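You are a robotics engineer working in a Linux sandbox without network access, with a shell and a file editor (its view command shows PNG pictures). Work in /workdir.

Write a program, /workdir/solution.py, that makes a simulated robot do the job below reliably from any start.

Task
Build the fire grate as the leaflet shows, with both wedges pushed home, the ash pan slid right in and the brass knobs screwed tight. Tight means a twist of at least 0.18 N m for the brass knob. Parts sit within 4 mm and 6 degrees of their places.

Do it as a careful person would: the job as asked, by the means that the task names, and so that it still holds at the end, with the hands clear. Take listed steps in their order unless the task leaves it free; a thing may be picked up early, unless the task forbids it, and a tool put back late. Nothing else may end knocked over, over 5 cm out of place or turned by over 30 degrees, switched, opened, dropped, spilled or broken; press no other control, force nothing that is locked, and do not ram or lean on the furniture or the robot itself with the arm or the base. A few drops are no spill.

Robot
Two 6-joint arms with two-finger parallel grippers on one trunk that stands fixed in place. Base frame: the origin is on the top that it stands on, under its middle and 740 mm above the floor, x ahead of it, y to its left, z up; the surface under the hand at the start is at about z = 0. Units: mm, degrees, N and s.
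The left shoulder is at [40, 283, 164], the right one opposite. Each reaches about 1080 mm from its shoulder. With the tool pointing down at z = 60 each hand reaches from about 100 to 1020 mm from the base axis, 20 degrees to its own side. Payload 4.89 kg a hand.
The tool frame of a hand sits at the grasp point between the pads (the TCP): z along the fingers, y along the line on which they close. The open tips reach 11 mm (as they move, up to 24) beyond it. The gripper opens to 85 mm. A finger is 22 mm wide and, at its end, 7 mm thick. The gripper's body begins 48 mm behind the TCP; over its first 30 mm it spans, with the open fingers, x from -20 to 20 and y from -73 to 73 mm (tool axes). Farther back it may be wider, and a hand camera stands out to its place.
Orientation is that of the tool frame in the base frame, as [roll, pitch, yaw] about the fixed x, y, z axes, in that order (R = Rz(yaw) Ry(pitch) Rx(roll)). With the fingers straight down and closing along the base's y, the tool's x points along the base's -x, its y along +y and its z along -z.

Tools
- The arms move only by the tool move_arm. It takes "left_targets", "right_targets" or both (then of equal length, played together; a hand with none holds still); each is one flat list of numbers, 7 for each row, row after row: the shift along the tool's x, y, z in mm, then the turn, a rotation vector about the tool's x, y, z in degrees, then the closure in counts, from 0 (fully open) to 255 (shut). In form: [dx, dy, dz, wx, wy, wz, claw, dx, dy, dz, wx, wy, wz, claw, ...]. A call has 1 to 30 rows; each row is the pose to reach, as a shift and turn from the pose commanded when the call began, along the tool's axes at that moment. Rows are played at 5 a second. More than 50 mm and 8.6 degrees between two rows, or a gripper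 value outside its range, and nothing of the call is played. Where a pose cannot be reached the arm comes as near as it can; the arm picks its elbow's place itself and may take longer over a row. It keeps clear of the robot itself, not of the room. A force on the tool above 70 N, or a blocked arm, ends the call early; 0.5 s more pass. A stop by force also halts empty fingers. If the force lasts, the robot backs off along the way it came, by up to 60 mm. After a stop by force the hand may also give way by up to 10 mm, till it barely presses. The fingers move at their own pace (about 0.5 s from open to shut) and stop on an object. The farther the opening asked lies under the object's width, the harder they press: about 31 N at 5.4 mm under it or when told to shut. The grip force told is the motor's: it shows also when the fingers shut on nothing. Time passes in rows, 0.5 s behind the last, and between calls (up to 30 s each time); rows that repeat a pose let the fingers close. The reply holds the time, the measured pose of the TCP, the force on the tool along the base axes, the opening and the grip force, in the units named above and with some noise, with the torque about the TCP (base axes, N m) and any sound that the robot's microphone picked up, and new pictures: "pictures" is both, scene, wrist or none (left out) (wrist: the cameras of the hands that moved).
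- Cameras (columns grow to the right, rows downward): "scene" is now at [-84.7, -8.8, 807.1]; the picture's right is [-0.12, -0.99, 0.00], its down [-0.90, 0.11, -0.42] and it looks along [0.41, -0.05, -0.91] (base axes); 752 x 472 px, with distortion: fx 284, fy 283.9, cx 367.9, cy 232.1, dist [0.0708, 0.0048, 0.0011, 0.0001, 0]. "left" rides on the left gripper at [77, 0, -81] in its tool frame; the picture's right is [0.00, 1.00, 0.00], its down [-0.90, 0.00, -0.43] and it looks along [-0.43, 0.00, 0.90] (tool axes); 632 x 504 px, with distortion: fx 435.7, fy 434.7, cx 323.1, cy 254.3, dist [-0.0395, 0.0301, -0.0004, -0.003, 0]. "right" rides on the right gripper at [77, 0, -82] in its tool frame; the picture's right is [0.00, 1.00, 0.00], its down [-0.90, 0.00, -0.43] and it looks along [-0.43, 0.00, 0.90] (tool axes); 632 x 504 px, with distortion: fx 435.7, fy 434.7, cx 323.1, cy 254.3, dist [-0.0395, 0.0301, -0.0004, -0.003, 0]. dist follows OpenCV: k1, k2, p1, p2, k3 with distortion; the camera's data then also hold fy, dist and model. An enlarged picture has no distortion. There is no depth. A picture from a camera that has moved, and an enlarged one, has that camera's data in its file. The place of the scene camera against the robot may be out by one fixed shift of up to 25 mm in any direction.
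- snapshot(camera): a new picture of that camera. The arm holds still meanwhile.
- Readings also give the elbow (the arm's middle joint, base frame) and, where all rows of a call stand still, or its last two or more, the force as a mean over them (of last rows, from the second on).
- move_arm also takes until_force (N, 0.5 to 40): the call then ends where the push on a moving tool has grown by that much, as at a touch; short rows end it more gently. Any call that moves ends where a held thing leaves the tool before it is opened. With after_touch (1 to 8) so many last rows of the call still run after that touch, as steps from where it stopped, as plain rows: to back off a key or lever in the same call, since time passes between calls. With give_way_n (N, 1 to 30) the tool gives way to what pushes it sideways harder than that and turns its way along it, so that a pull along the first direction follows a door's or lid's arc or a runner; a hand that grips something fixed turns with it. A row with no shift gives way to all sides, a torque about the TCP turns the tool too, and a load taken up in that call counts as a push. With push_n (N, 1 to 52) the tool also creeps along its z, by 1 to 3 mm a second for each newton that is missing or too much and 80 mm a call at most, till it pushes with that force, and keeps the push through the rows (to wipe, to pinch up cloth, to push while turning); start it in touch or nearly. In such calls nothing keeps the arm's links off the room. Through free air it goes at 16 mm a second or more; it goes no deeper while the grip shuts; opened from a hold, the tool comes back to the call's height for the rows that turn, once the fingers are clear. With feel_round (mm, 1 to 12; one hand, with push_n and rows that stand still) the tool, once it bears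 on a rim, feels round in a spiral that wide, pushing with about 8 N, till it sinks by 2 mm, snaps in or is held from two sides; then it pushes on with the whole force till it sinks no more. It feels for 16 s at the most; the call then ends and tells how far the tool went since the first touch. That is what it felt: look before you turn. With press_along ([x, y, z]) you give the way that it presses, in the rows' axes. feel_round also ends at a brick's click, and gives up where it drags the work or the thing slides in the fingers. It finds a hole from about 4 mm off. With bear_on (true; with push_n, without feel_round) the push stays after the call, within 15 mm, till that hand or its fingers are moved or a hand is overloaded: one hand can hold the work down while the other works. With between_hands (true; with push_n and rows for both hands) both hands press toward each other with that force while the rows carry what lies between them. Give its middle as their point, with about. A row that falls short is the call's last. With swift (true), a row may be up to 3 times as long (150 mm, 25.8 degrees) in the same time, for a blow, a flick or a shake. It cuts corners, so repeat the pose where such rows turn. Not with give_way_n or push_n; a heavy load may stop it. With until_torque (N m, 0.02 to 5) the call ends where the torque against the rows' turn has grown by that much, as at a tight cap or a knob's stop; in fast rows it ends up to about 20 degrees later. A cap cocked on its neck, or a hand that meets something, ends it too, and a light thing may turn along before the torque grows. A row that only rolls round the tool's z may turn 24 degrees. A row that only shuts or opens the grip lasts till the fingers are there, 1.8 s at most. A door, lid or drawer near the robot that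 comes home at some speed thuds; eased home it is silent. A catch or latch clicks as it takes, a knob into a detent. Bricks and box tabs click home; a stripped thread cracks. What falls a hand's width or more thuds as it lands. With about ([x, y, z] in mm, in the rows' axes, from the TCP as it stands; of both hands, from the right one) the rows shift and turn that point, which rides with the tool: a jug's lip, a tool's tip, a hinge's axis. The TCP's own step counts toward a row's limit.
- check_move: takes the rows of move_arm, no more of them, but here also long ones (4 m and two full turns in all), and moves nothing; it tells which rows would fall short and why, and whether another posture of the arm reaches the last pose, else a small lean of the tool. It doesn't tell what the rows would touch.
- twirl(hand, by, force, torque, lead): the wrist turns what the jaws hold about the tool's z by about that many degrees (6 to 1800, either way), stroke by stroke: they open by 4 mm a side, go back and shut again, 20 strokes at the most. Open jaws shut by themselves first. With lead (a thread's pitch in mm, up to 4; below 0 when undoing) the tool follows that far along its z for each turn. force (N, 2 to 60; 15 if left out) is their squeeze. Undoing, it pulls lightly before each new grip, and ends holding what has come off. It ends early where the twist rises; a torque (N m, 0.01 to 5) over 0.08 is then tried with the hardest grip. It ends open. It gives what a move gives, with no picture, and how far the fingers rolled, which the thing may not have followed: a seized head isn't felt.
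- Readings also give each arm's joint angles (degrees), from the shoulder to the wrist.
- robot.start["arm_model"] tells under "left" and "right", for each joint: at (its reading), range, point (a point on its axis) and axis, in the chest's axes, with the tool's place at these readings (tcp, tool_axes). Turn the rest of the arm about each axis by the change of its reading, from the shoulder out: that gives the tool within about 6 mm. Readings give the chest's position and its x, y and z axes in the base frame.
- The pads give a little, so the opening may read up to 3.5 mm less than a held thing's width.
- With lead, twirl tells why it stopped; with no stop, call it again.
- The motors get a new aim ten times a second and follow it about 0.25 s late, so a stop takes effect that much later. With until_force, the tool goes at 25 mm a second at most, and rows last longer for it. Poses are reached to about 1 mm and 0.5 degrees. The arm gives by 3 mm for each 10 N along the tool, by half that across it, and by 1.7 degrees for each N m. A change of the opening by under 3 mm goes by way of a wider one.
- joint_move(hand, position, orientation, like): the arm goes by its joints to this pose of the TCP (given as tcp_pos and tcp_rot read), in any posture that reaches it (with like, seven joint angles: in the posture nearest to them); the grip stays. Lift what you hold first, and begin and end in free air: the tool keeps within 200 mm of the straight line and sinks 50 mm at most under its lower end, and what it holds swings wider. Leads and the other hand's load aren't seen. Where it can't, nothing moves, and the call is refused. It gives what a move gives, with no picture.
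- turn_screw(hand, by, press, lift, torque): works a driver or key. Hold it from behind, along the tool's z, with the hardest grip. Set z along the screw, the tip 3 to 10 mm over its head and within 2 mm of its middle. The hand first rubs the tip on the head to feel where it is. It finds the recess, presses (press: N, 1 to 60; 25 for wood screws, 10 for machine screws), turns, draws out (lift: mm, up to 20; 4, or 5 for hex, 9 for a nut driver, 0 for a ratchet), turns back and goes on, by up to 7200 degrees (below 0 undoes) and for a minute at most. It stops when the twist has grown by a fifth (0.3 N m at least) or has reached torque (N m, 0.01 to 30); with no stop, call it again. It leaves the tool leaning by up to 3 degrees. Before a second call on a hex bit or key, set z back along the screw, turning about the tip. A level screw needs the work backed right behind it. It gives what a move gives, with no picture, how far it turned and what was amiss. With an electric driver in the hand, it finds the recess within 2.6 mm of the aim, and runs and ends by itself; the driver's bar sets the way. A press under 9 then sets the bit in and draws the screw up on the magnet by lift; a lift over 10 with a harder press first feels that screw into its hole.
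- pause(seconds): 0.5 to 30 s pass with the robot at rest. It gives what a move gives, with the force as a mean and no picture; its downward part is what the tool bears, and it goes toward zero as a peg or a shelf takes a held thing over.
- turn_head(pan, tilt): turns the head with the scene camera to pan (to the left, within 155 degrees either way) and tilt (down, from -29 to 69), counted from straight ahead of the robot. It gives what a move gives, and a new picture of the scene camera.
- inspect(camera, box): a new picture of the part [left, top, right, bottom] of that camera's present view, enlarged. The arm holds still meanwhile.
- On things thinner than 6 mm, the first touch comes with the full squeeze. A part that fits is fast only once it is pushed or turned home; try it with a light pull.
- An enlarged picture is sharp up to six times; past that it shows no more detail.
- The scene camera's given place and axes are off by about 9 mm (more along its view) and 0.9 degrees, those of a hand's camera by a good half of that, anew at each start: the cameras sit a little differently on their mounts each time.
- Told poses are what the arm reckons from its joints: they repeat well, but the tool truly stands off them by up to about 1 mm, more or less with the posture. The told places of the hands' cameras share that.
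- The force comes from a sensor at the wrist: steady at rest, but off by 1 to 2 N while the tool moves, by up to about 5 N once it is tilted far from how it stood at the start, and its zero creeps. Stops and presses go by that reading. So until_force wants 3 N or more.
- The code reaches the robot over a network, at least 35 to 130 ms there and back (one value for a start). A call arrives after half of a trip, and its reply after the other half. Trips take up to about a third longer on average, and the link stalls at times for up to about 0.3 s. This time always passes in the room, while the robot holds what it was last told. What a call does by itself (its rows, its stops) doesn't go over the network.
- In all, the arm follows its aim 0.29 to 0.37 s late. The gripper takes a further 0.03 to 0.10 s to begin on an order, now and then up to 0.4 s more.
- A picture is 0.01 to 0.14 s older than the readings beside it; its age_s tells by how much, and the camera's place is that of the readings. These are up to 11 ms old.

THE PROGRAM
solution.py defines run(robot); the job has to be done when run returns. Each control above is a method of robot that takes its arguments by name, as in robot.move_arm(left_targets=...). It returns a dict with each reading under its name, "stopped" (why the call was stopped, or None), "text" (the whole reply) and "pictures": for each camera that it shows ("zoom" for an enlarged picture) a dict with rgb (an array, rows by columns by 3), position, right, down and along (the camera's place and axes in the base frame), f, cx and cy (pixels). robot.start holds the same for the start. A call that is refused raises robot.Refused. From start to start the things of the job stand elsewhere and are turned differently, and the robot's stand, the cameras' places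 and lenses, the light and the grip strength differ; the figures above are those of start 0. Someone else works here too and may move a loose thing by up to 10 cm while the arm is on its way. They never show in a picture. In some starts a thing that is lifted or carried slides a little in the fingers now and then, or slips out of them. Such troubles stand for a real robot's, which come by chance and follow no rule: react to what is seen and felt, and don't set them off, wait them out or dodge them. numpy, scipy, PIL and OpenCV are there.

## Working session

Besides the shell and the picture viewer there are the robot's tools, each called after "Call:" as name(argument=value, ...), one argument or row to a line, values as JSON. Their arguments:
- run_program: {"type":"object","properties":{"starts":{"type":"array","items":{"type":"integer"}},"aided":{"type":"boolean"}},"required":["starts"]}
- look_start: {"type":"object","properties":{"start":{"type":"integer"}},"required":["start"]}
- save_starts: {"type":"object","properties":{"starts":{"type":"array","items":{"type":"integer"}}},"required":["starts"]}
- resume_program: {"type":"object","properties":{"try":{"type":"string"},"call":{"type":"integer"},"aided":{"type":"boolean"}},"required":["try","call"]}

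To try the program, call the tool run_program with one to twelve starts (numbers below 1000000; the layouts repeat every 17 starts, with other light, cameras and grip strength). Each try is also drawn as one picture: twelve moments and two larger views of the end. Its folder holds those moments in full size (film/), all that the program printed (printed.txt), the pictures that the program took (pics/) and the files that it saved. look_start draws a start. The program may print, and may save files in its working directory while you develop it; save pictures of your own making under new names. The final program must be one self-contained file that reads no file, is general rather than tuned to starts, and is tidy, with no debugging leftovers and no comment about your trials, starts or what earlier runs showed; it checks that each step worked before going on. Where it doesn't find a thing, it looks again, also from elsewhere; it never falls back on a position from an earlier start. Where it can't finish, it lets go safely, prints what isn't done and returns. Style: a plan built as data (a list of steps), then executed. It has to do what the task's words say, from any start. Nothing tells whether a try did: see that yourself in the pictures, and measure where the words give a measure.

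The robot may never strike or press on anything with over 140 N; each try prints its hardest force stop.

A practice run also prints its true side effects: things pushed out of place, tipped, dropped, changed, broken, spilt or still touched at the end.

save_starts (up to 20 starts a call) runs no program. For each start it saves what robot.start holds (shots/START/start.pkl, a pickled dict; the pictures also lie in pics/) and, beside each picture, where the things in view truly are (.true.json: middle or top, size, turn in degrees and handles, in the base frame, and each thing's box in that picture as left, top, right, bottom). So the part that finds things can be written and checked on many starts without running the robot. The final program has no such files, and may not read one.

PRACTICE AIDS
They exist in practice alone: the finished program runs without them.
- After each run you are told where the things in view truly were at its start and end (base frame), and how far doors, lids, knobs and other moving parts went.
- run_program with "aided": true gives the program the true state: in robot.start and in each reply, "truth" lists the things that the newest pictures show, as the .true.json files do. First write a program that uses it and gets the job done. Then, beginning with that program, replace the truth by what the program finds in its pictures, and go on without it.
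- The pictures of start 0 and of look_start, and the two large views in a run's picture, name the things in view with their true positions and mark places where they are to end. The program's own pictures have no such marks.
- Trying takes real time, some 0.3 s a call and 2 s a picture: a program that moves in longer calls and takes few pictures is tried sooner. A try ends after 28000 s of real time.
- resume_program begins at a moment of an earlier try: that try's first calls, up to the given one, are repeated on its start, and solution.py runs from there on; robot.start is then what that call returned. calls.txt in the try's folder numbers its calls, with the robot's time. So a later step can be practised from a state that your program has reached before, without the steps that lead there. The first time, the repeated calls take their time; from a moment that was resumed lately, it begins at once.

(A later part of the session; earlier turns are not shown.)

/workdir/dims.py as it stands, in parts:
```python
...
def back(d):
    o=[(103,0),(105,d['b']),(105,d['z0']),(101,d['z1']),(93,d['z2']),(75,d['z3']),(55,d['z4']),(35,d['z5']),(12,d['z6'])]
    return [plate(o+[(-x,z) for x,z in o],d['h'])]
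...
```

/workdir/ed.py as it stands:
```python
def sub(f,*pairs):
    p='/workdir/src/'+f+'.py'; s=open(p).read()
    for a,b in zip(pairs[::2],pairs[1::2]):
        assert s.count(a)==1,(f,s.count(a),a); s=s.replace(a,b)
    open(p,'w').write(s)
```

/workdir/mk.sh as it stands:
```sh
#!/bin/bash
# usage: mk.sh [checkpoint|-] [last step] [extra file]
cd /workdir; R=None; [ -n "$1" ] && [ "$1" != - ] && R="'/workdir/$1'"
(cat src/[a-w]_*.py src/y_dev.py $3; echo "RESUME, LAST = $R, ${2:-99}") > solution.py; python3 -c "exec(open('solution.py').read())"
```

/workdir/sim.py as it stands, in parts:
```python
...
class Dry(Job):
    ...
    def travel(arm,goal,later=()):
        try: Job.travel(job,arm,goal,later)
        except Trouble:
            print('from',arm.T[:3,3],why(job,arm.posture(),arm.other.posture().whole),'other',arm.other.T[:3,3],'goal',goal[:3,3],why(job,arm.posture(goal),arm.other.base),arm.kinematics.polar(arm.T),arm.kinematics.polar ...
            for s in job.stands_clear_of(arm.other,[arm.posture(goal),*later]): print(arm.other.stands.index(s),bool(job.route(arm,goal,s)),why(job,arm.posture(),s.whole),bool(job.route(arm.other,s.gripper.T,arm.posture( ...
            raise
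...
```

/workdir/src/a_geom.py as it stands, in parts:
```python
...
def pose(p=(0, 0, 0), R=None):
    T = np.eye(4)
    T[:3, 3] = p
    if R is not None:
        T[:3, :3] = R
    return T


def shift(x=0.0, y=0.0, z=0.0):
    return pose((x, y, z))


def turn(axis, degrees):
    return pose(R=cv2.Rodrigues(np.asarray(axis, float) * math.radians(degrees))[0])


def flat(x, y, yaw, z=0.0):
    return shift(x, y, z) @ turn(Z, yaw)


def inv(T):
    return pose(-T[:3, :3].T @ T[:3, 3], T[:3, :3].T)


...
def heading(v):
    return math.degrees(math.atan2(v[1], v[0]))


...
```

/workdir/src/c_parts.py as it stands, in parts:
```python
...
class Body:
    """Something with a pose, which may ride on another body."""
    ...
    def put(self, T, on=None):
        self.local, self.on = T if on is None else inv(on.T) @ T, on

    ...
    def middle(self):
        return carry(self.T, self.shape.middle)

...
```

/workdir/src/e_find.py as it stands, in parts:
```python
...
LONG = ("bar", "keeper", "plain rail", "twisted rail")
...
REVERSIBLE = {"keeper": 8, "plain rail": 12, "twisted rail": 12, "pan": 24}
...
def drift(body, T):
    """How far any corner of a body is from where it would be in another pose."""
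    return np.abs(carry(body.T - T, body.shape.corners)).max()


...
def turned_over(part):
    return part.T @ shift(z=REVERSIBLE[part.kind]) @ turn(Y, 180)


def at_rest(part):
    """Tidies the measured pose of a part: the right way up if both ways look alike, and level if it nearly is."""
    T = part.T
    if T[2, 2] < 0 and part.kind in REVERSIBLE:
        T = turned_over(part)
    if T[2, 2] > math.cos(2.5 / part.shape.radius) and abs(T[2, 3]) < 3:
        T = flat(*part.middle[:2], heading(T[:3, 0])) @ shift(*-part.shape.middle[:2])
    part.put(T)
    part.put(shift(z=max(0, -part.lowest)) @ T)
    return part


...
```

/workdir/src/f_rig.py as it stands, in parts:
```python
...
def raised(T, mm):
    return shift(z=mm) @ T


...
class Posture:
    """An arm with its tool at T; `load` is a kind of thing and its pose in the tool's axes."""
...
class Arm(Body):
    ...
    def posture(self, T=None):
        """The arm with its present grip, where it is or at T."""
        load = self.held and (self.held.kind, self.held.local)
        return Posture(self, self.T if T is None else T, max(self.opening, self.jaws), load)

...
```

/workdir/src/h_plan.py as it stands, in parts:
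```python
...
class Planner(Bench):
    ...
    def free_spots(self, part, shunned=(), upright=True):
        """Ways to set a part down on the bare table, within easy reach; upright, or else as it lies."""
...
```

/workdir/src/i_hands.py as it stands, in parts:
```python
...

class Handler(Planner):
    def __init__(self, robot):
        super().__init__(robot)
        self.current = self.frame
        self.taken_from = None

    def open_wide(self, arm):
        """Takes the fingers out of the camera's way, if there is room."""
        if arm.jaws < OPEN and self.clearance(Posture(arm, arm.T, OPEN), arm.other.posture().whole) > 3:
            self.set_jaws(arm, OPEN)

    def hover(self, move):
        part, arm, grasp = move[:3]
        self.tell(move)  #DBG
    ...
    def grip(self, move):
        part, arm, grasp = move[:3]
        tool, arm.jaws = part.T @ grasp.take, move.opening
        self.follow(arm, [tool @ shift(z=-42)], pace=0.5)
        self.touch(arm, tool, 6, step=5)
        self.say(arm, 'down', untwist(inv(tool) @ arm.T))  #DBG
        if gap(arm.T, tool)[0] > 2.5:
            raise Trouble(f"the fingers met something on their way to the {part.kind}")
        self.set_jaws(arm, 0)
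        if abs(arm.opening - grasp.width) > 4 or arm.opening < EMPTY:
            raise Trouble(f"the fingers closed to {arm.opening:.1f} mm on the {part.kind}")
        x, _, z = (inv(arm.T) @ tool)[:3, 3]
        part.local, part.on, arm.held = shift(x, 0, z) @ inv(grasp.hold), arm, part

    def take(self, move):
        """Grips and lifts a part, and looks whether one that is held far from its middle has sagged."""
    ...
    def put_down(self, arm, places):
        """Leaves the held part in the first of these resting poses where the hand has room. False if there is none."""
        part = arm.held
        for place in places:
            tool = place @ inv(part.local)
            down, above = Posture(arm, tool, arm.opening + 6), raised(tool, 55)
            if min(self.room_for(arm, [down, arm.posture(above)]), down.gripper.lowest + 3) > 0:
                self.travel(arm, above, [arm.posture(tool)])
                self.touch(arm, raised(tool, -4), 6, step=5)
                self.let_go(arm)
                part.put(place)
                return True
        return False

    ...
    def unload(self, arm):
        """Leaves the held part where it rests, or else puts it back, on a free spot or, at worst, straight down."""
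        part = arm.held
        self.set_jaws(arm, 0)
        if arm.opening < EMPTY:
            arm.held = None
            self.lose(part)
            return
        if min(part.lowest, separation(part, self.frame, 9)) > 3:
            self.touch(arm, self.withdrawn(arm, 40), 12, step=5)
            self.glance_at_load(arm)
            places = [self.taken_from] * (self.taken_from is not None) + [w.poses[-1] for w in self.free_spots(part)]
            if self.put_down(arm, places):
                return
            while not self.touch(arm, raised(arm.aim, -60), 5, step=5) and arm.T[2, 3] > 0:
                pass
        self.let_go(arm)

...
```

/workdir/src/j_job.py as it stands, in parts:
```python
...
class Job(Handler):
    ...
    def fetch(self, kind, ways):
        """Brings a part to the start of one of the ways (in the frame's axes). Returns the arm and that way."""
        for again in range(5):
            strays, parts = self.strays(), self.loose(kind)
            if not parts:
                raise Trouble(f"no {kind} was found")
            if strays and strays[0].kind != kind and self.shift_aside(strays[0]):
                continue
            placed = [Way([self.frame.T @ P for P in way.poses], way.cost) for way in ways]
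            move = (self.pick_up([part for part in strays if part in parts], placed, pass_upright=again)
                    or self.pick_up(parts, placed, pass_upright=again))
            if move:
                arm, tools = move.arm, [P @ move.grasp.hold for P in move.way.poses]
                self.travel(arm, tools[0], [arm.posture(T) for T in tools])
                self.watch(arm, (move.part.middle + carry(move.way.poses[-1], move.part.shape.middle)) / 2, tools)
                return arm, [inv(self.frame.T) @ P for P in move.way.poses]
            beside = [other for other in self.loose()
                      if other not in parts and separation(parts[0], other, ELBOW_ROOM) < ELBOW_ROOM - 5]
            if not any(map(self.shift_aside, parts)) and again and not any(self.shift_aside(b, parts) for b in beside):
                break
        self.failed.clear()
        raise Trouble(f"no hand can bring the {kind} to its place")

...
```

View /workdir/v/a.png

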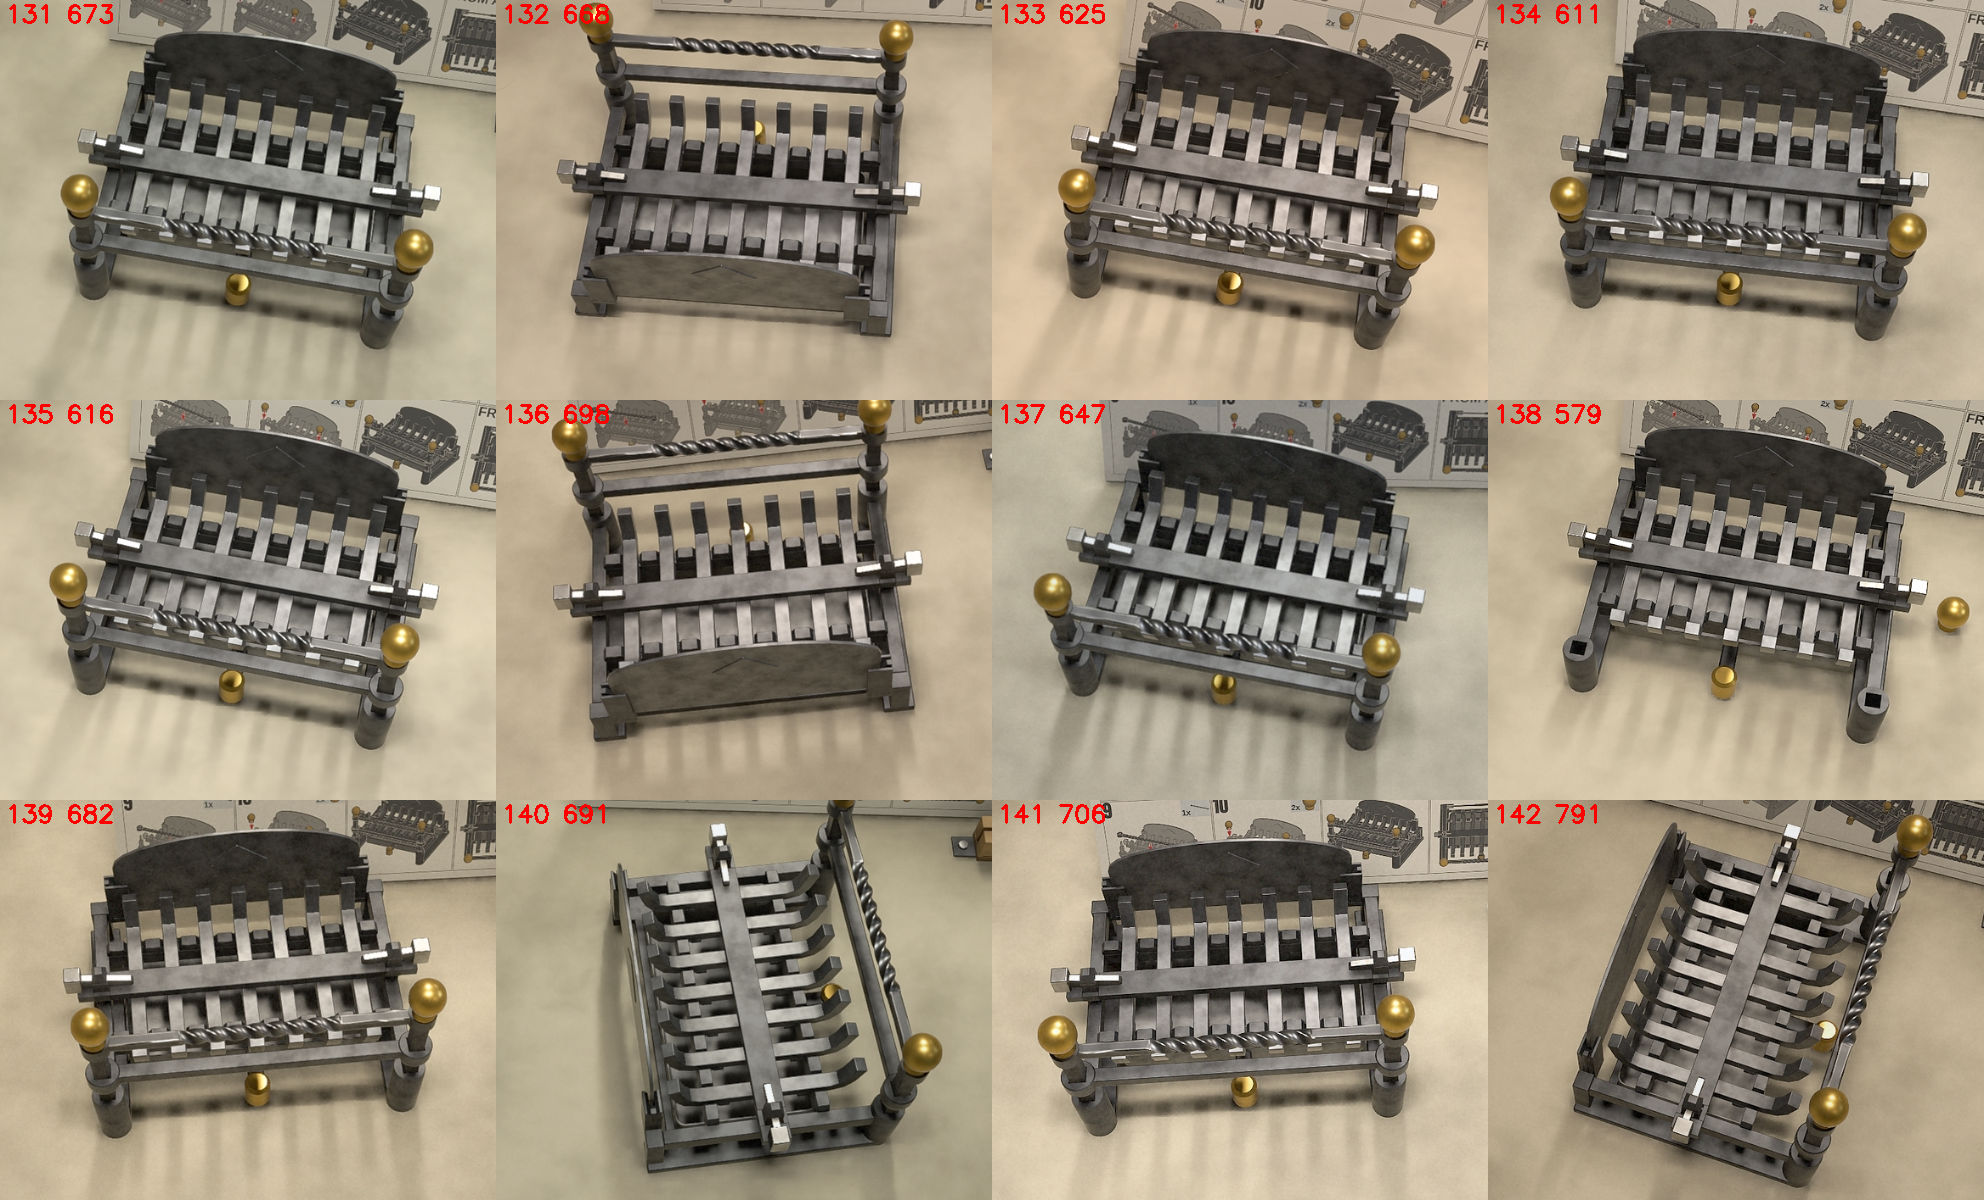

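```bash
cd /workdir && cat src/f_rig.py src/g_survey.py
```

```text
# ---------------------------------------------------------------------------
# The robot: readings, clearance, paths and pictures
# ---------------------------------------------------------------------------

ROOMY = 30.0
ROW_MM, ROW_DEGREES, CALL_ROWS = 45.0, 7.8, 22
LINK_MARGIN, THING_MARGIN, BASE_MARGIN, OWN_ARM_MARGIN, OTHER_ARM_MARGIN = 8.0, 16.0, 22.0, 32.0, 28.0


class Trouble(Exception):
    """Something went otherwise than planned."""


def camera_pose(picture):
    u, _, v = np.linalg.svd(np.c_[picture["right"], picture["down"], picture["along"]])
    return pose(picture["position"], u @ v)


def between(A, B, share):
    return A @ twist(share * untwist(inv(A) @ B))


def raised(T, mm):
    return shift(z=mm) @ T


def ball_gap(a, b):
    return (cdist(a[:, :3], b[:, :3]) - a[:, 3:] - b[:, 3]).min()


class Posture:
    """An arm with its tool at T; `load` is a kind of thing and its pose in the tool's axes."""

    def __init__(self, arm, T, opening, load=None):
        self.q = arm.kinematics.joints(T)
        self.gripper = gripper(T, opening)
        self.bodies = [self.gripper] + ([Body(load[0], T @ load[1])] if load else [])
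        self.balls = np.full((1, 4), -1e4) if self.q is None else arm.kinematics.balls(self.q, T)

    @cached_property
    def dots(self):
        """The gripper, and then any load, as balls of no size."""
        return [np.pad(carry(body.T, body.shape.cloud[thinned(len(body.shape.cloud), 200)]), ((0, 0), (0, 1)))
                for body in self.bodies]

    @cached_property
    def whole(self):
        """All that the other arm has to keep off, as balls; it may come nearer to a load than to the hand."""
        balls = self.balls + np.outer(BALL_LINKS == 0, (0, 0, 0, BASE_MARGIN))
        return np.vstack([balls, self.dots[0], *(dots - (0, 0, 0, 12) for dots in self.dots[1:])])


class Arm(Body):
    def __init__(self, hand, start):
        super().__init__("arm", np.eye(4))
        root = np.add(start["chest position"], start["arm_model"][hand]["point"][0])
        self.hand, self.side, self.kinematics = hand, np.sign(root[1]), Kinematics(hand, root)
        self.read(start)
        self.aim, self.jaws, self.held, self.other = self.T, OPEN, None, None
        self.nominal_mount = inv(self.T) @ camera_pose(start["pictures"][hand])
        self.mount = Body("mount", self.nominal_mount)

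    def read(self, reply):
        position, angles, self.force, self.opening = (
            np.array(reply[f"{self.hand}_{key}"], float) for key in ("tcp_pos", "tcp_rot", "contact_force", "opening"))
        self.local = pose(position, Rotation.from_euler("xyz", angles, degrees=True).as_matrix())

    def posture(self, T=None):
        """The arm with its present grip, where it is or at T."""
        load = self.held and (self.held.kind, self.held.local)
        return Posture(self, self.T if T is None else T, max(self.opening, self.jaws), load)

    @cached_property
    def stands(self):
        """Postures to wait in, the best first; the later ones swing the shoulder out of the way."""
        places = ((2, 460, 410), (-25, 460, 410), (2, 330, 640), (30, 330, 640), (60, 330, 560), (-40, 260, 720),
                  (-75, 380, 500), (-110, 380, 500), (100, 260, 720))
        return [Posture(self, self.kinematics.from_polar((*place, 0, 90, 0)), OPEN) for place in places]

    @property
    def base(self):
        return self.stands[0].whole[:FIXED_BALLS]


class Rig:
    def __init__(self, robot):
        self.robot = robot
        self.arms = [Arm(hand, robot.start) for hand in HANDS]
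        self.arms[0].other, self.arms[1].other = self.arms[::-1]
        self.head = Body("mount", camera_pose(robot.start["pictures"]["scene"]))
        self.overview = self.view(robot.start["pictures"]["scene"], None)
        self.bodies = [Body("mast", np.eye(4))]
        self.wall = math.inf

    def call(self, name, **arguments):
        try:
            reply = getattr(self.robot, name)(**arguments)
        except self.robot.Refused as refusal:
            raise Trouble(f"{name} was refused: {refusal}") from refusal
        for arm in self.arms:
            if f"{arm.hand}_tcp_pos" in reply:
                arm.read(reply)
        return reply

    # Clearance

    def clearance(self, posture, other, ignore=(), limit=ROOMY):
        """The room in mm around a posture, less the margins; `other` holds the balls of the other arm."""
        if posture.q is None:
            return -ROOMY
        balls, dots, whole = posture.balls, np.vstack(posture.dots), posture.whole
        moving, inner = balls[BALL_LINKS > 0], balls[BALL_LINKS < 3]
        room = min(limit, 5 * (np.minimum(posture.q - JOINT_LOW, JOINT_HIGH - posture.q).min() - 2),
                   self.wall - (whole[FIXED_BALLS:, 1] + whole[FIXED_BALLS:, 3].clip(0)).max() - LINK_MARGIN,
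                   (moving[:, 2] - moving[:, 3]).min() - LINK_MARGIN,
                   ball_gap(dots, balls[BALL_LINKS < 6]) - LINK_MARGIN,
                   ball_gap(dots, inner[FIXED_BALLS:]) - OWN_ARM_MARGIN,
                   ball_gap(np.r_[posture.dots[0], balls[BALL_LINKS > 4]], inner) - OWN_ARM_MARGIN,
                   ball_gap(whole, other) - OTHER_ARM_MARGIN)
        for body in self.bodies:
            if room > 0 and body not in ignore and body.on not in self.arms:
                room = min(separation(mine, body, room) for mine in posture.bodies)
                near = moving[np.linalg.norm(moving[:, :3] - body.middle, axis=1) < body.shape.radius + 110]
                if len(near):
                    local = carry(inv(body.T), near[:, :3])
                    distance = np.maximum(body.shape.distance(local), np.linalg.norm(
                        (np.abs(local - body.shape.middle) - body.shape.half).clip(0), axis=1))
                    room = min(room, (distance - near[:, 3]).min() - THING_MARGIN)
        return room

    def withdrawn(self, arm, most):
        """The tool's pose once it is drawn back along the fingers as far as the arm has room."""
        other, loose = arm.other.posture().balls, [body for body in self.bodies if body.kind not in SCREENS]
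        poses = [arm.aim @ shift(z=-back) for back in range(0, most + 1, 5)]
        least = min(0.0, self.clearance(arm.posture(poses[0]), other, loose)) - 5
        return list(takewhile(lambda T: self.clearance(arm.posture(T), other, loose) > least, poses))[-1]

    # Paths

    def headroom(self, posture, other):
        """The room around a posture on a path, which keeps the gripper and its load off the table too."""
        return min(self.clearance(posture, other), *(body.lowest for body in posture.bodies))

    def leg_is_clear(self, arm, other, a, b, margin):
        distance, angle = gap(arm.kinematics.from_polar(a), arm.kinematics.from_polar(b))
        length, done = max(distance + 3 * angle, 4 * np.abs(b - a)[[0, 3, 4, 5]].max(), 1.0), 0.0
        while True:
            room = self.headroom(arm.posture(arm.kinematics.from_polar(a + (b - a) * done / length)), other)
            if room < margin or done == length:
                return room >= margin
            done = min(length, done + max(room, 5.0))

    def route(self, arm, goal, other):
        """A clear path to the goal past a posture of the other arm, or None."""
        first, last = (min(12.0, self.headroom(arm.posture(T), other.whole) - 1.0) for T in (arm.aim, goal))
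        if last <= -1:
            return None
        a, b = arm.kinematics.polar(arm.aim), arm.kinematics.polar(goal)
        up, rng = np.eye(6)[2], np.random.default_rng(0)
        hub = np.array([25, 430, 380, 0, 90, (a[5] + b[5]) / 2])
        level = [[a + up * max(0, height - a[2]), b + up * max(0, height - b[2])]
                 for height in (min(a[2], b[2]), *(max(a[2], b[2]) + np.arange(0, 200, 30)))]
        roundabout = [[end + rng.uniform(0, 1, 6) * rng.integers(0, 2, 6) * (hub - end)
                       + rng.normal(size=6) * (8, 50, 40, 0, 0, 25) * n / 100 for end in (a, b)] for n in range(150)]
        for margin, ways in ((22.0, level), (max(2.0, min(first, last)), level + roundabout)):
            for p, q in ways:
                legs = (a, p, first), (p, q, margin), (q, b, last)
                if all(self.leg_is_clear(arm, other.whole, *leg) for leg in legs[::2] + legs[1:2]):
                    return [arm.kinematics.from_polar(c) for leg in legs for c in np.linspace(*leg[:2], 25)]
        return None

    def stands_clear_of(self, arm, postures):
        """The arm's waiting postures that leave room for these postures of the other one."""
        for stand in arm.stands:
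            if (all(ball_gap(p.whole, stand.whole) > OTHER_ARM_MARGIN + 1 for p in postures)
                    and self.clearance(stand, arm.other.base) > 5):
                yield stand

    def travel(self, arm, goal, later=()):
        """Goes through free air to the goal. The other arm first makes way for that and for the later postures."""
        for _ in range(3):
            for stand in self.stands_clear_of(arm.other, [arm.posture(goal), *later]):
                path = self.route(arm, goal, stand)
                if path and self.reach(arm.other, stand.gripper.T):
                    return self.follow(arm, path)
            here, home = (arm.kinematics.polar(T) for T in (arm.aim, arm.stands[0].gripper.T))
            homeward = [(home - here) * share * (1, 1, rise, 1, 1, 0) for share in (0.6, 0.3, 1) for rise in (1, 0.3)]
            outward = [(0, out, up, 0, 0, 0) for up in (50, 20, 0) for out in (50, 25)]
            if not any(self.reach(arm, arm.kinematics.from_polar(here + step)) for step in homeward + outward):
                break
        raise Trouble(f"there is no clear way for the {arm.hand} arm")

    def reach(self, arm, goal):
        """Goes to the goal if the way is clear while the other arm stays. True if it is there."""
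        if sum(gap(arm.T, goal)) < 4:
            return True
        path = self.route(arm, goal, arm.other.posture())
        if path:
            self.follow(arm, path)
        return path is not None

    def park(self, arm):
        if not self.reach(arm, arm.stands[0].gripper.T):
            self.travel(arm, arm.stands[0].gripper.T)

    def follow(self, arm, path, pace=1.0):
        """Plays a path that starts and ends gently, and checks that the arm got there."""
        path = [arm.aim, *path]
        effort = np.cumsum([0] + [max(np.divide(gap(A, B), (ROW_MM, ROW_DEGREES))) + 1e-9
                                  for A, B in zip(path, path[1:])])
        speeds = [1.0]
        while sum(speeds) * pace < effort[-1] or len(speeds) < 2:
            speeds = [min(1.0, 0.4 * (i + 1), 0.3 * (len(speeds) - i + 1)) for i in range(len(speeds) + 1)]
        marks = np.interp(np.cumsum(speeds[:-1]) / sum(speeds) * effort[-1], effort, np.arange(len(path)))
        rows = [between(path[int(m)], path[int(m) + 1], m % 1) for m in marks] + [path[-1]] * 2
        for chunk in np.array_split(rows, math.ceil(len(rows) / CALL_ROWS)):
            stopped = self.play(arm, chunk)["stopped"]
            distance, angle = gap(arm.T, chunk[-1])
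            if stopped or distance > 8 or angle > 3:
                raise Trouble(f"the {arm.hand} arm ended {distance:.0f} mm short ({stopped or 'no stop was told'})")

    def play(self, arm, poses, **options):
        rows = [float(v) for T in poses for v in (*untwist(inv(arm.aim) @ T), round(255 * (1 - arm.jaws / OPEN)))]
        far = gap(arm.aim, poses[-1])[0] > 120
        reply = self.call("move_arm", **{f"{arm.hand}_targets": rows}, **options)
        unsure = far or reply["stopped"] or "push_n" in options or gap(arm.T, poses[-1])[0] > 3
        arm.aim = arm.T if unsure else between(poses[-1], arm.T, 0.4)
        return reply

    def touch(self, arm, goal, force, step=3.0):
        """Moves straight toward the goal until the push grows by the force. True if it did."""
        distance, angle = gap(arm.aim, goal)
        count = int(np.clip(max(distance / step, angle / 5), 1, 28)) + 1
        poses = [between(arm.aim, goal, (i + 1) / count) for i in range(count)]
        return bool(self.play(arm, poses, until_force=force)["stopped"])

    def set_jaws(self, arm, opening):
        arm.jaws = min(opening, OPEN)
        self.play(arm, [arm.aim] * 2)

    # Pictures

    def view(self, picture, arm):
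        tool = np.eye(4)
        if arm:
            tool = pose(arm.T[:3, 3], (camera_pose(picture) @ inv(arm.nominal_mount))[:3, :3])
        postures = [each.posture() for each in self.arms]
        return View(picture, tool, arm.mount if arm else self.head, np.vstack([p.balls for p in postures]),
                    [p.gripper for p in postures])

    def snap(self, arm):
        return self.view(self.call("snapshot", camera=arm.hand)["pictures"][arm.hand], arm)

    def zoom(self, point, width, arm=None):
        """An enlarged picture, from the head or a hand, that is about `width` mm wide at the point."""
        camera, T = (arm.hand, arm.T @ arm.mount.T) if arm else ("scene", self.head.T)
        lens = self.robot.start["pictures"][camera]
        size, local = np.array(lens["rgb"].shape[1::-1]), carry(inv(T), point)
        half = size / 2 * np.clip(width * lens["f"] / np.linalg.norm(local) / size[0], 1 / 6, 1)
        centre = np.clip(lens["f"] * local[:2] / local[2] + (lens["cx"], lens["cy"]), half, size - half)
        frame = [int(v) for v in (*(centre - half), *(centre + half))]
        return self.view(self.call("inspect", camera=camera, box=frame)["pictures"]["zoom"], arm)

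    def aim_camera(self, arm, point, bearings, dip, distance, postures=()):
        """Points a hand's camera at a point along about one of the bearings, clear of the other arm's postures."""
        present = arm.other.posture()
        other = np.vstack([p.whole for p in (present, *postures)])
        screens = [body for body in self.bodies if body.kind in SCREENS]
        choices = sorted(product(range(-90, 91, 15), (0, -15, 15, -30), (1, 0.8, 1.25), bearings),
                         key=lambda c: abs(c[0]) + 2 * abs(c[1]) + 100 * abs(c[2] - 1))
        for swerve, lean, scale, bearing in choices:
            camera = (pose(point) @ turn(Z, bearing + swerve + 90) @ turn(X, 90 + max(20, dip + lean))
                      @ shift(z=-distance * scale))
            goal = camera @ inv(arm.nominal_mount)
            posture = arm.posture(goal)
            ray = np.pad(np.linspace(point, camera[:3, 3], 20)[2:-2], ((0, 0), (0, 1)))
            if (ball_gap(ray, np.r_[posture.balls, present.balls]) > 10 and self.clearance(posture, other) > 15
                    and all(body.shape.nearest(carry(inv(body.T), ray[:, :3]), 10) >= 10 for body in screens)
                    and self.reach(arm, goal)):
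                return True
        return False

    def look_at(self, arm, point, bearing, dip=65, distance=400):
        """A picture of a point from about the given direction, or None if the hand has no such view."""
        return self.snap(arm) if self.aim_camera(arm, point, [bearing], dip, distance) else None


# ---------------------------------------------------------------------------
# Looking over the table
# ---------------------------------------------------------------------------

ON_TABLE = {"pan": 1, "keeper": 1, "plain rail": 1, "twisted rail": 1, "bar": 7, "knob": 2, "wedge": 2}
PARTS = {"fireback": 1, "post": 2, **ON_TABLE}
LAID_OUT = {"fireback holder": 1, "post holder": 1, **ON_TABLE}
WALL_GAP = 8.0
# Spots on the hand's own half of the table (from the table's middle), each with the bearing to look along.
SURVEY_ROUNDS = ([(-200, 170, -160), (-130, 340, 135), (-30, 470, 90), (210, 340, 10)],
                 [(200, 480, 70), (30, 280, 0), (-150, 500, 120), (-280, 250, 170), (-200, 0, -130)])


class Bench(Rig):
    """The rig, and what it knows of the things on the table."""

    def __init__(self, robot):
        super().__init__(robot)
        self.table = Body("table", shift(350))
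        self.leaflet = Body("leaflet", shift(550))
        self.frame = Body("frame", shift(350))
        self.lost, self.haunts = [], []
        self.searches = 0

    def parts(self, kind=None):
        return [body for body in self.bodies if body.kind in PARTS and kind in (None, body.kind)]

    # The first look round

    def survey(self):
        close_views, views = self.get_bearings(), self.head_views()
        if not self.find_leaflet():
            raise Trouble("the leaflet was not found")
        self.fit_furniture([self.overview, *views])
        for spots in SURVEY_ROUNDS:
            views += self.hand_views(spots)
            chart = Chart(views, self.table, self.bodies)
            found = [body for kind, count in LAID_OUT.items() for body in chart.find(kind, count)]
            fine_tune(close_views + views, [self.frame, *found], self.bodies + found)
            self.fit_furniture([self.overview, *views])
            missing = Counter(PARTS) - Counter(body.kind for body in found)
            if not missing:
                break
        for body in found:
            body.put(body.T @ turn(Z, 180 * (body.kind == "fireback" and body.T[0, 1] < 0)))
        self.bodies += found
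        self.lost = [Body(kind, self.table.T) for kind in missing.elements()]
        self.search_table(views)

    def get_bearings(self):
        """Finds the table, the leaflet and the frame. Returns the views of the frame that calibrate the cameras."""
        self.leaflet.local, _ = match_print(self.overview, self.leaflet)
        self.bodies.append(self.leaflet)
        scan(sights_of([self.overview], [self.table], self.bodies), sliding(self.table, 200, 8), 9, 25000)
        self.place_wall(doubt=30)
        for arm in self.arms:
            self.park(arm)
        self.bodies.append(self.frame)
        for swerve in (0, 30, -30):
            self.frame.local = self.find_frame()
            bearings = np.add((90, 0, -90, -180), swerve)
            left, right = (self.circle(arm, self.frame.middle, arm.side * bearings, 65) for arm in self.arms)
            views = [self.zoom(self.frame.middle, 520), *left, *right]
            if min(len(left), len(right)) > 1 and calibrate(views, self.frame) > 0.7:
                return views
            self.head.local = camera_pose(self.robot.start["pictures"]["scene"])
            for arm in self.arms:
                arm.mount.local = arm.nominal_mount
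        raise Trouble("the cameras do not agree on the frame")

    def fit_furniture(self, views):
        for body, doubt in ((self.leaflet, 10), (self.table, 70)):
            scan(sights_of(views, [body], self.bodies), sliding(body, doubt, 3), 5, 2500)
            adjust(sights_of(views, [body], self.bodies), [sliding(body, 10, 2)], (6, 4, 3, 2))
        sure = support(sights_of(views, [self.table], self.bodies)) > 0.35
        self.place_wall(doubt=0 if sure else 30)

    def place_wall(self, doubt):
        self.wall = carry(self.table.T, self.table.shape.half * Y)[1] + WALL_GAP - doubt

    def find_leaflet(self):
        """Looks for the leaflet's print from the head, and failing that from the hands. True if it was seen."""
        middle = self.leaflet.middle
        for arm in (None, *self.arms):
            view = self.look_at(arm, middle, 0, 40, 520) if arm else self.zoom(middle, 1100)
            place, likeness = match_print(view, self.leaflet) if view else (None, 0)
            print('   leaflet', round(likeness, 2), view and round(drift(self.leaflet, place)))  #DBG
            if arm:
                self.park(arm)
            if likeness > 0.48:
                self.leaflet.put(place if drift(self.leaflet, place) > 12 else self.leaflet.T)
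                return True
        return False

    def find_frame(self):
        middle = self.table.T[:3, 3]
        for arm in (None, *self.arms):
            view, trials = self.look_at(arm, middle, 0, distance=480) if arm else self.zoom(middle, 750), []
            for yaw in range(0, 360, 90) if view else ():
                frame = Body("frame", pose(middle) @ turn(Z, yaw))
                scan(sights_of([view], [frame]), sliding(frame, 200, 50), 10, 20000)
                level = frame.T
                adjust(sights_of([view], [frame]), [Slack(frame, (8, 8, 15, 1, 1, 3))], (8, 6, 4, 3, 2, 1.5))
                trials.append((support(sights_of([view], [frame])), yaw, level))
            print('   frame', [round(t[0], 2) for t in trials])  #DBG
            if arm:
                self.park(arm)
            if trials and max(trials)[0] > 0.7:
                return max(trials)[2]
        raise Trouble("the frame was not found")

    def head_views(self):
        return [self.zoom(carry(self.table.T, (x, y, 0)), 900) for x in (190, -170) for y in (-270, 270)]

    def hand_views(self, spots):
        views = []
        for arm in self.arms:
            views += [self.look_at(arm, carry(self.table.T, (x, arm.side * y, 0)), arm.side * bearing)
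                      for x, y, bearing in spots]
            self.park(arm)
        return list(filter(None, views))

    def circle(self, arm, spot, bearings, dip):
        """A hand's pictures of one spot from several sides."""
        views = [self.look_at(arm, spot, bearing, dip, 340) for bearing in bearings]
        self.park(arm)
        return list(filter(None, views))

    # Looking again

    def lose(self, part):
        part.put(part.T)
        self.bodies.remove(part)
        self.lost.append(part)

    def has_moved(self, body, views):
        """Whether the views show that a body is not where it is thought to be."""
        double = Body(body.kind, body.T)
        sights = sights_of(views, [double], [other for other in self.bodies if other is not body])
        if not well_seen(sights) or sum(s.matches()[1] for s in sights) < 5 * body.shape.radius / body.shape.spacing:
            return False
        share = settle(sights, floating(double, 2, 3))
        if share < 0.65 or drift(double, body.T) > 5: print('   doubt', body.kind, body.middle.round(), round(share, 2), round(drift(double, body.T), 1))  #DBG
        return (share < (0.45 if body.on is self.frame else 0.55) or drift(double, body.T) > 8
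                or slid_lengthwise(body, views, self.bodies))

    def refind_frame(self, views):
        before = self.frame.local
        scan(sights_of(views, [self.frame], self.bodies), sliding(self.frame, 120, 45), 9, 20000)
        if refit(views, [self.frame], self.bodies, 5, 3) < BORNE_OUT:
            self.frame.local = before

    def search(self, views):
        """Checks the known things against the views, and looks in them for the lost ones."""
        if self.has_moved(self.frame, views):
            self.refind_frame(views)
        for part in self.parts():
            if part.on not in self.arms and self.has_moved(part, views):
                self.lose(part)
        self.dump('search', views)  #DBG
        for part in sorted(self.lost, key=lambda part: -part.shape.radius) * min(2, len(self.lost)):
            kind, likely = part.kind, [body.T for body in (part, *self.haunts) if body.kind == part.kind]
            found = part in self.lost and Clues(views, self.table, self.bodies, kind == "knob").find(kind, likely)
            if found:
                self.lost.remove(part)
                self.bodies.append(found)
        for pan in self.parts("pan"):
            if pan.on is None:
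                tell_side_up(pan, views, self.bodies)

    def search_around(self, point):
        """Searches one spot, from other sides each time. Returns the views."""
        self.searches += 1
        spot, bearings = np.r_[point[:2], 30], np.arange(90, -200, -120) + 45 * self.searches % 120
        near, far = sorted(self.arms, key=lambda arm: -arm.side * spot[1])
        views = self.circle(near, spot, near.side * bearings, 60) + self.circle(far, spot, far.side * bearings[1:], 60)
        views.insert(0, self.zoom(spot, 560))
        self.search(views)
        return views

    def search_table(self, views):
        """Follows up what views of the whole table leave unexplained, until nothing is lost."""
        for spot in Clues(views, self.table, self.bodies).spots(6) if self.lost else ():
            if self.lost:
                self.search_around(spot)

    def take_stock(self, spot):
        """Looks at what lies around a spot, and farther afield while anything is lost. Returns the spot's views."""
        self.find_leaflet()
        views = self.search_around(spot)
        for part in list(self.lost):
            if part in self.lost and math.dist(part.middle[:2], spot[:2]) > 80:
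                self.search_around(part.middle)
        if self.lost:
            self.search_table(self.head_views() + self.hand_views(sum(SURVEY_ROUNDS, [])))
        return views
```

```bash
cd /workdir && cat ed.py t93.py; cat src/b_shape.py | sed -n 55,101p; cat sim.py
```

```text
def sub(f,*pairs):
    p='/workdir/src/'+f+'.py'; s=open(p).read()
    for a,b in zip(pairs[::2],pairs[1::2]):
        assert s.count(a)==1,(f,s.count(a),a); s=s.replace(a,b)
    open(p,'w').write(s)
from sim import *
run='036_start142'
if not os.path.exists(f'runs/{run}/ck00.pkl'): resurvey(run)
for sag in (0,5,10,15,-10):
    j=upto(run,17); j.step=PLAN[17]; j.tell=lambda m:(Rig.tell(j,m),j.moves.append('x')); print('SAG',sag)
    def glance(arm):
        part=arm.held; pads=inv(part.local)@shift(z=finger_reach(arm.opening)-6); c=[part.local@pads@turn(Y,s)@inv(pads) for s in (sag,-sag)]
        part.local=(min if sag>0 else max)(c,key=lambda L:carry(arm.T@L,part.shape.middle)[2]); print('  lowest',round(part.lowest,1))
    j.glance_at_load=glance
    f=j.follow
    def follow(arm,path,pace=1):
        f(arm,path,pace)
        if arm.held: print('     to',arm.hand,arm.T[:3,3],'top',round(max(T[2,3] for T in path)))
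    j.follow=follow; spy(j)
    try: j.perform(PLAN[17])
    except Trouble as e: print('FAIL',e)
        self.radius = np.linalg.norm(self.corners - self.middle, axis=1).max()
        planes, samples = [], []
        for solid in solids:
            hull = ConvexHull(solid)
            planes.append(np.unique(hull.equations.round(5), axis=0))
            for face, neighbours in enumerate(hull.neighbors):
                for k, other in enumerate(neighbours):
                    n1, n2 = hull.equations[face, :3], hull.equations[other, :3]
                    if other > face and n1 @ n2 < 0.9995:
                        a, b = solid[np.delete(hull.simplices[face], k)]
                        count = max(1, round(np.linalg.norm(b - a) / spacing))
                        samples += [(a + (b - a) * (i + 0.5) / count, unit(b - a), n1, n2) for i in range(count)]
        self.planes = np.vstack(planes)
        self.first_plane = np.cumsum([0] + [len(p) for p in planes[:-1]])
        p, tangent, n1, n2 = np.array(samples).transpose(1, 0, 2)
        cosine = np.sum(n1 * n2, 1, keepdims=True)
        open_air = np.ones(len(p), bool)
        for n, m in ((n1, n2), (n2, n1)):
            into_face = (cosine * n - m) / np.sqrt(1 - cosine ** 2)
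            open_air &= self.distance(p + 0.2 * into_face + 0.05 * n) > 0
        self.points, self.tangents, self.n1, self.n2 = p[open_air], tangent[open_air], n1[open_air], n2[open_air]
        self.sharp = cosine[open_air, 0] < 0.85
        self.cloud = np.r_[self.points, self.corners]

    def distance(self, points):
        """Roughly how far points lie outside the shape; negative inside."""
        heights = points @ self.planes[:, :3].T + self.planes[:, 3]
        return np.maximum.reduceat(heights, self.first_plane, axis=1).min(1)

    def nearest(self, points, limit):
        """The least distance to any of the points, if under the limit."""
        points = points[np.all(np.abs(points - self.middle) < self.half + limit, 1)]
        return min(limit, self.distance(points).min()) if len(points) else limit

    def hides(self, points, viewer, swell):
        """Which points the shape hides from a viewer; all in the shape's own axes."""
        rays = viewer - points
        along = np.clip(np.sum((self.middle - points) * rays, 1) / np.sum(rays * rays, 1), 0, 1)
        hidden = np.linalg.norm(points + along[:, None] * rays - self.middle, axis=1) < self.radius + 2 * abs(swell)
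        if hidden.any():
            height = points[hidden] @ self.planes[:, :3].T + self.planes[:, 3] - swell
            rise = rays[hidden] @ self.planes[:, :3].T + 1e-9
            t = -height / rise
            enter = np.maximum.reduceat(np.where(rise < 0, t, 0), self.first_plane, axis=1).clip(0)
            leave = np.minimum.reduceat(np.where(rise > 0, t, 1), self.first_plane, axis=1).clip(None, 1)
            hidden[hidden] = ((enter < leave) & (leave < 1)).any(1)
        return hidden
"""Kinematic dry run of the planner: python3 sim.py [-v] run..."""
from off import *
import traceback
VERB='-v' in sys.argv
class Dry(Job):
    rows=0; calls=0
    def note(s,*a): pass
    say=dump=refit_part=search_around=note
    def tell(s,m):
        s.moves.append('%s%s%.0f'%(m.part.kind[:2],m.arm.hand[0].upper(),m.cost))
        if VERB: Rig.tell(s,m)
    def call(s,name,**kw): return dict(stopped='tight',text='torque asked for')
    def play(s,arm,poses,**o):
        s.rows+=len(poses); s.calls+=1; arm.local=arm.aim=poses[-1]
        arm.opening=np.array(float(arm.jaws or getattr(arm,'width',0))); return dict(stopped=None,text='')
    def grip(s,m):
        m.arm.width=m.grasp.width; super().grip(m)
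    def release(s,arm): super().release(arm); arm.width=0
    def snap(s,*a): return None
    zoom=measure_grip=check_grip=close_views=snap
    def lean_of_posts(s,*a): return np.eye(4)
    def line_up(s,*a):
        import io,contextlib
        with contextlib.redirect_stdout(io.StringIO()): return super().line_up(*a)
    def watch(s,*a): super().watch(*a); s.moves[-1]+='' if s.watcher else '!'
    def let_go(s,arm,on=None):
        if on: arm.held.put(s.frame.T@s.step.goal,on); s.release(arm)
        else: super().let_go(arm)
    def touch(s,arm,goal,f,step=3):
        if step==4: goal=raised(goal,3)
        return super().touch(arm,goal,f,step)
    def measure_seat(s,arm,step,part): return np.array([WEDGE_BITE,0,0])
def go(run,job=None,first=0,last=99):
    job=job or job_at(run,0,Dry); job.moves=[]; t=time.time()
    for st in PLAN[first:last]:
        job.step=st
        try: job.perform(st)
        except Exception as e:
            job.moves.append('FAIL %s @%s'%(e,'/'.join(f.name for f in traceback.extract_tb(e.__traceback__)[3:]))); break
    print(run,'%.0fs rows %d'%(time.time()-t,job.rows),*job.moves,flush=True); return job
if __name__=='__main__':
    for run in sys.argv[1:]:
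        if run!='-v': go(run)
def upto(run,n):
    """A dry job with the first n steps done by magic."""
    job=job_at(run,0,Dry); job.moves=[]
    for st in PLAN[:n]:
        if not job.occupant(st) and not job.loose(st.kind): print('invented',st.kind); job.bodies.append(Body(st.kind,np.eye(4)))
        if not job.occupant(st): job.loose(st.kind)[0].put(job.frame.T@st.goal,job.frame)
        job.done[st.name]=job.occupant(st)
    return job
def spy(job):
    def travel(arm,goal,later=()):
        try: Job.travel(job,arm,goal,later)
        except Trouble:
            print('from',arm.T[:3,3],why(job,arm.posture(),arm.other.posture().whole),'other',arm.other.T[:3,3],'goal',goal[:3,3],why(job,arm.posture(goal),arm.other.base),arm.kinematics.polar(arm.T),arm.kinematics.polar(goal))
            for s in job.stands_clear_of(arm.other,[arm.posture(goal),*later]): print(arm.other.stands.index(s),bool(job.route(arm,goal,s)),why(job,arm.posture(),s.whole),bool(job.route(arm.other,s.gripper.T,arm.posture())))
            raise
    job.travel=travel; return job
def fake_ck(run,step,picture,calm=True,current=None):
    """A checkpoint for a clean run at the call that took a picture."""
    import shutil
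    ns=sorted(int(os.path.basename(f).split('_')[0]) for f in glob.glob(f'/workdir/runs/{run}/pics/*.png'))[3:]
    calls=[l.split() for l in open(f'/workdir/runs/{run}/calls.txt') if l.split()[-1] in ('snapshot','inspect')]; call=calls[ns.index(picture)]
    j=upto(run,step); j.robot.n=int(call[0]); j.robot.last={}
    if current is not None: j.current=Body('knob',pose(current))
    if step>13 or run=='024_start77':
        pass
    d=os.getcwd(); os.chdir('/tmp'); j.checkpoint(PLAN[step],True); os.chdir(d)
    c=pickle.load(open('/tmp/ck%02d.pkl'%step,'rb')); c.update(last=None,time=float(call[1]),calm=calm,arms=[(m,None,85) for m,_,_ in c['arms']])
    pickle.dump(c,open(f'/workdir/runs/{run}/ckx{picture}.pkl','wb')); shutil.copy(f'/workdir/shots/{run.split("start")[1]}/start.pkl',f'/workdir/runs/{run}/'); print(run,picture,'call',call); return c
```

```bash
cd /workdir && cat > t98.py <<'E'
from ed import sub
sub('e_find','''    T = part.T
    if T[2, 2] < 0 and part.kind in REVERSIBLE:
        T = turned_over(part)
    if T[2, 2] > math.cos(2.5 / part.shape.radius) and abs(T[2, 3]) < 3:
        T = flat(*part.middle[:2], heading(T[:3, 0])) @ shift(*-part.shape.middle[:2])
    part.put(T)
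    part.put(shift(z=max(0, -part.lowest)) @ T)
''','''    if part.T[2, 2] < 0 and part.kind in REVERSIBLE:
        part.put(turned_over(part))
    level = pose(part.middle) @ turn(Z, heading(part.T[:3, 0])) @ pose(-part.shape.middle)
    if drift(part, level) < 2.5 and abs(level[2, 3]) < 3:
        part.put(shift(z=-level[2, 3]) @ level)
    part.put(shift(z=max(0, -part.lowest)) @ part.T)
''')
sub('i_hands','''class Handler(Planner):
    def __init__(self, robot):
        super().__init__(robot)
        self.current = self.frame
        self.taken_from = None
''','''def hoisted(part, place, hold):
    """The tool's pose that holds a part in a place, raised by as much as the part has sagged from that hold."""
    tool = place @ hold
    return raised(tool, max(0, Body(part.kind, place).lowest - Body(part.kind, tool @ part.local).lowest))


class Handler(Planner):
    def __init__(self, robot):
        super().__init__(robot)
        self.current = self.frame
        self.taken_from = self.first_hold = None
''',
'''        part.local, part.on, arm.held = shift(x, 0, z) @ inv(grasp.hold), arm, part
''','''        part.local, part.on, arm.held = shift(x, 0, z) @ inv(grasp.hold), arm, part
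        self.first_hold = grasp.hold
''',
'''        """Leaves the held part in the first of these resting poses where the hand has room. False if there is none."""
        part = arm.held
        for place in places:
            tool = place @ inv(part.local)
            down, above = Posture(arm, tool, arm.opening + 6), raised(tool, 55)
''','''        """Leaves the held part in the first of these resting poses where the hand has room. False if there is none.

        Where the hand cannot lean far enough to level a part that has sagged, the table is left to turn it back.
        """
        part = arm.held
        for hold, place in product((inv(part.local), self.first_hold), places):
            tool = place @ hold
            down, above = Posture(arm, tool, arm.opening + 6), hoisted(part, raised(place, 55), hold)
''',
'''        """Leaves the held part where it rests, or else puts it back, on a free spot or, at worst, straight down."""
''','''        """Leaves the held part where it rests, or else puts it back, on a free spot or, at worst, straight down.

        For a long part a free spot comes first, as it can be taken by its middle there.
        """
''',
'''            places = [self.taken_from] * (self.taken_from is not None) + [w.poses[-1] for w in self.free_spots(part)]
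''','''            places = [way.poses[-1] for way in self.free_spots(part)]
            if self.taken_from is not None:
                places.insert(len(places) if part.kind in LONG else 0, self.taken_from)
''')
sub('j_job','''                self.travel(arm, tools[0], [arm.posture(T) for T in tools])
''','''                start = hoisted(move.part, move.way.poses[0], move.grasp.hold)
                self.travel(arm, start, [arm.posture(T) for T in tools])
''')
E
python3 t98.py && ./mk.sh && sed -i 's/for sag in (0,5,10,15,-10)/for sag in (0,10,17,30,48,-10)/' t93.py && time python3 t93.py 2>&1 | cut -c1-220
```

```text
SAG 0
   move plain rail [  44. -281.    0.] left at [88.8  0.  26.7] z [-0.7  0.  -0.7] open 33.4 cost 12.6
  lowest 51.2
     to left [ 258.8 -175.    81.7] top 82
   move plain rail [ 170. -175.    0.] right at [15.5  0.  26.1] z [ 0.  0. -1.] open 33.4 cost 3.0
     to right [310.7 -26.6 195.1] top 195
     to right [310.7 -26.6 178.1] top 188
plain rail: 0.0 mm from its place
SAG 10
   move plain rail [  44. -281.    0.] left at [88.8  0.  26.7] z [-0.7  0.  -0.7] open 33.4 cost 12.6
  lowest 14.8
     to left [ 258.8 -175.   118.1] top 118
   move plain rail [ 170. -175.    0.] right at [15.5  0.  26.1] z [ 0.  0. -1.] open 33.4 cost 3.0
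     to right [310.7 -26.6 195.1] top 195
     to right [310.7 -26.6 178.1] top 188
plain rail: 0.0 mm from its place
SAG 17
   move plain rail [  44. -281.    0.] left at [88.8  0.  26.7] z [-0.7  0.  -0.7] open 33.4 cost 12.6
  lowest -9.8
     to left [ 258.8 -175.   142.7] top 304
   move plain rail [ 170. -175.    0.] right at [15.5  0.  26.1] z [ 0.  0. -1.] open 33.4 cost 3.0
     to right [310.7 -26.6 195.1] top 195
     to right [310.7 -26.6 178.1] top 188
plain rail: 0.0 mm from its place
SAG 30
   move plain rail [  44. -281.    0.] left at [88.8  0.  26.7] z [-0.7  0.  -0.7] open 33.4 cost 12.6
  lowest -52.3
     to left [ 258.8 -175.   185.2] top 265
   move plain rail [ 170. -175.    0.] right at [15.5  0.  26.1] z [ 0.  0. -1.] open 33.4 cost 3.0
     to right [310.7 -26.6 195.1] top 195
     to right [310.7 -26.6 178.1] top 188
plain rail: 0.0 mm from its place
SAG 48
   move plain rail [  44. -281.    0.] left at [88.8  0.  26.7] z [-0.7  0.  -0.7] open 33.4 cost 12.6
  lowest -100.9
     to left [ 258.8 -175.   233.8] top 285
   move plain rail [ 170. -175.    0.] right at [15.5  0.  26.1] z [ 0.  0. -1.] open 33.4 cost 3.0
     to right [310.7 -26.6 195.1] top 195
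     to right [310.7 -26.6 178.1] top 188
plain rail: 0.0 mm from its place
SAG -10
   move plain rail [  44. -281.    0.] left at [88.8  0.  26.7] z [-0.7  0.  -0.7] open 33.4 cost 12.6
  lowest 41.1
     to left [ 256.3 -175.    83.8] top 84
   move plain rail [ 170. -175.    0.] right at [15.5  0.  26.1] z [ 0.  0. -1.] open 33.4 cost 3.0
     to right [310.7 -26.6 195.1] top 195
     to right [310.7 -26.6 178.1] top 188
plain rail: 0.0 mm from its place
real	0m39.353s
user	0m41.584s
sys	0m0.064s
```

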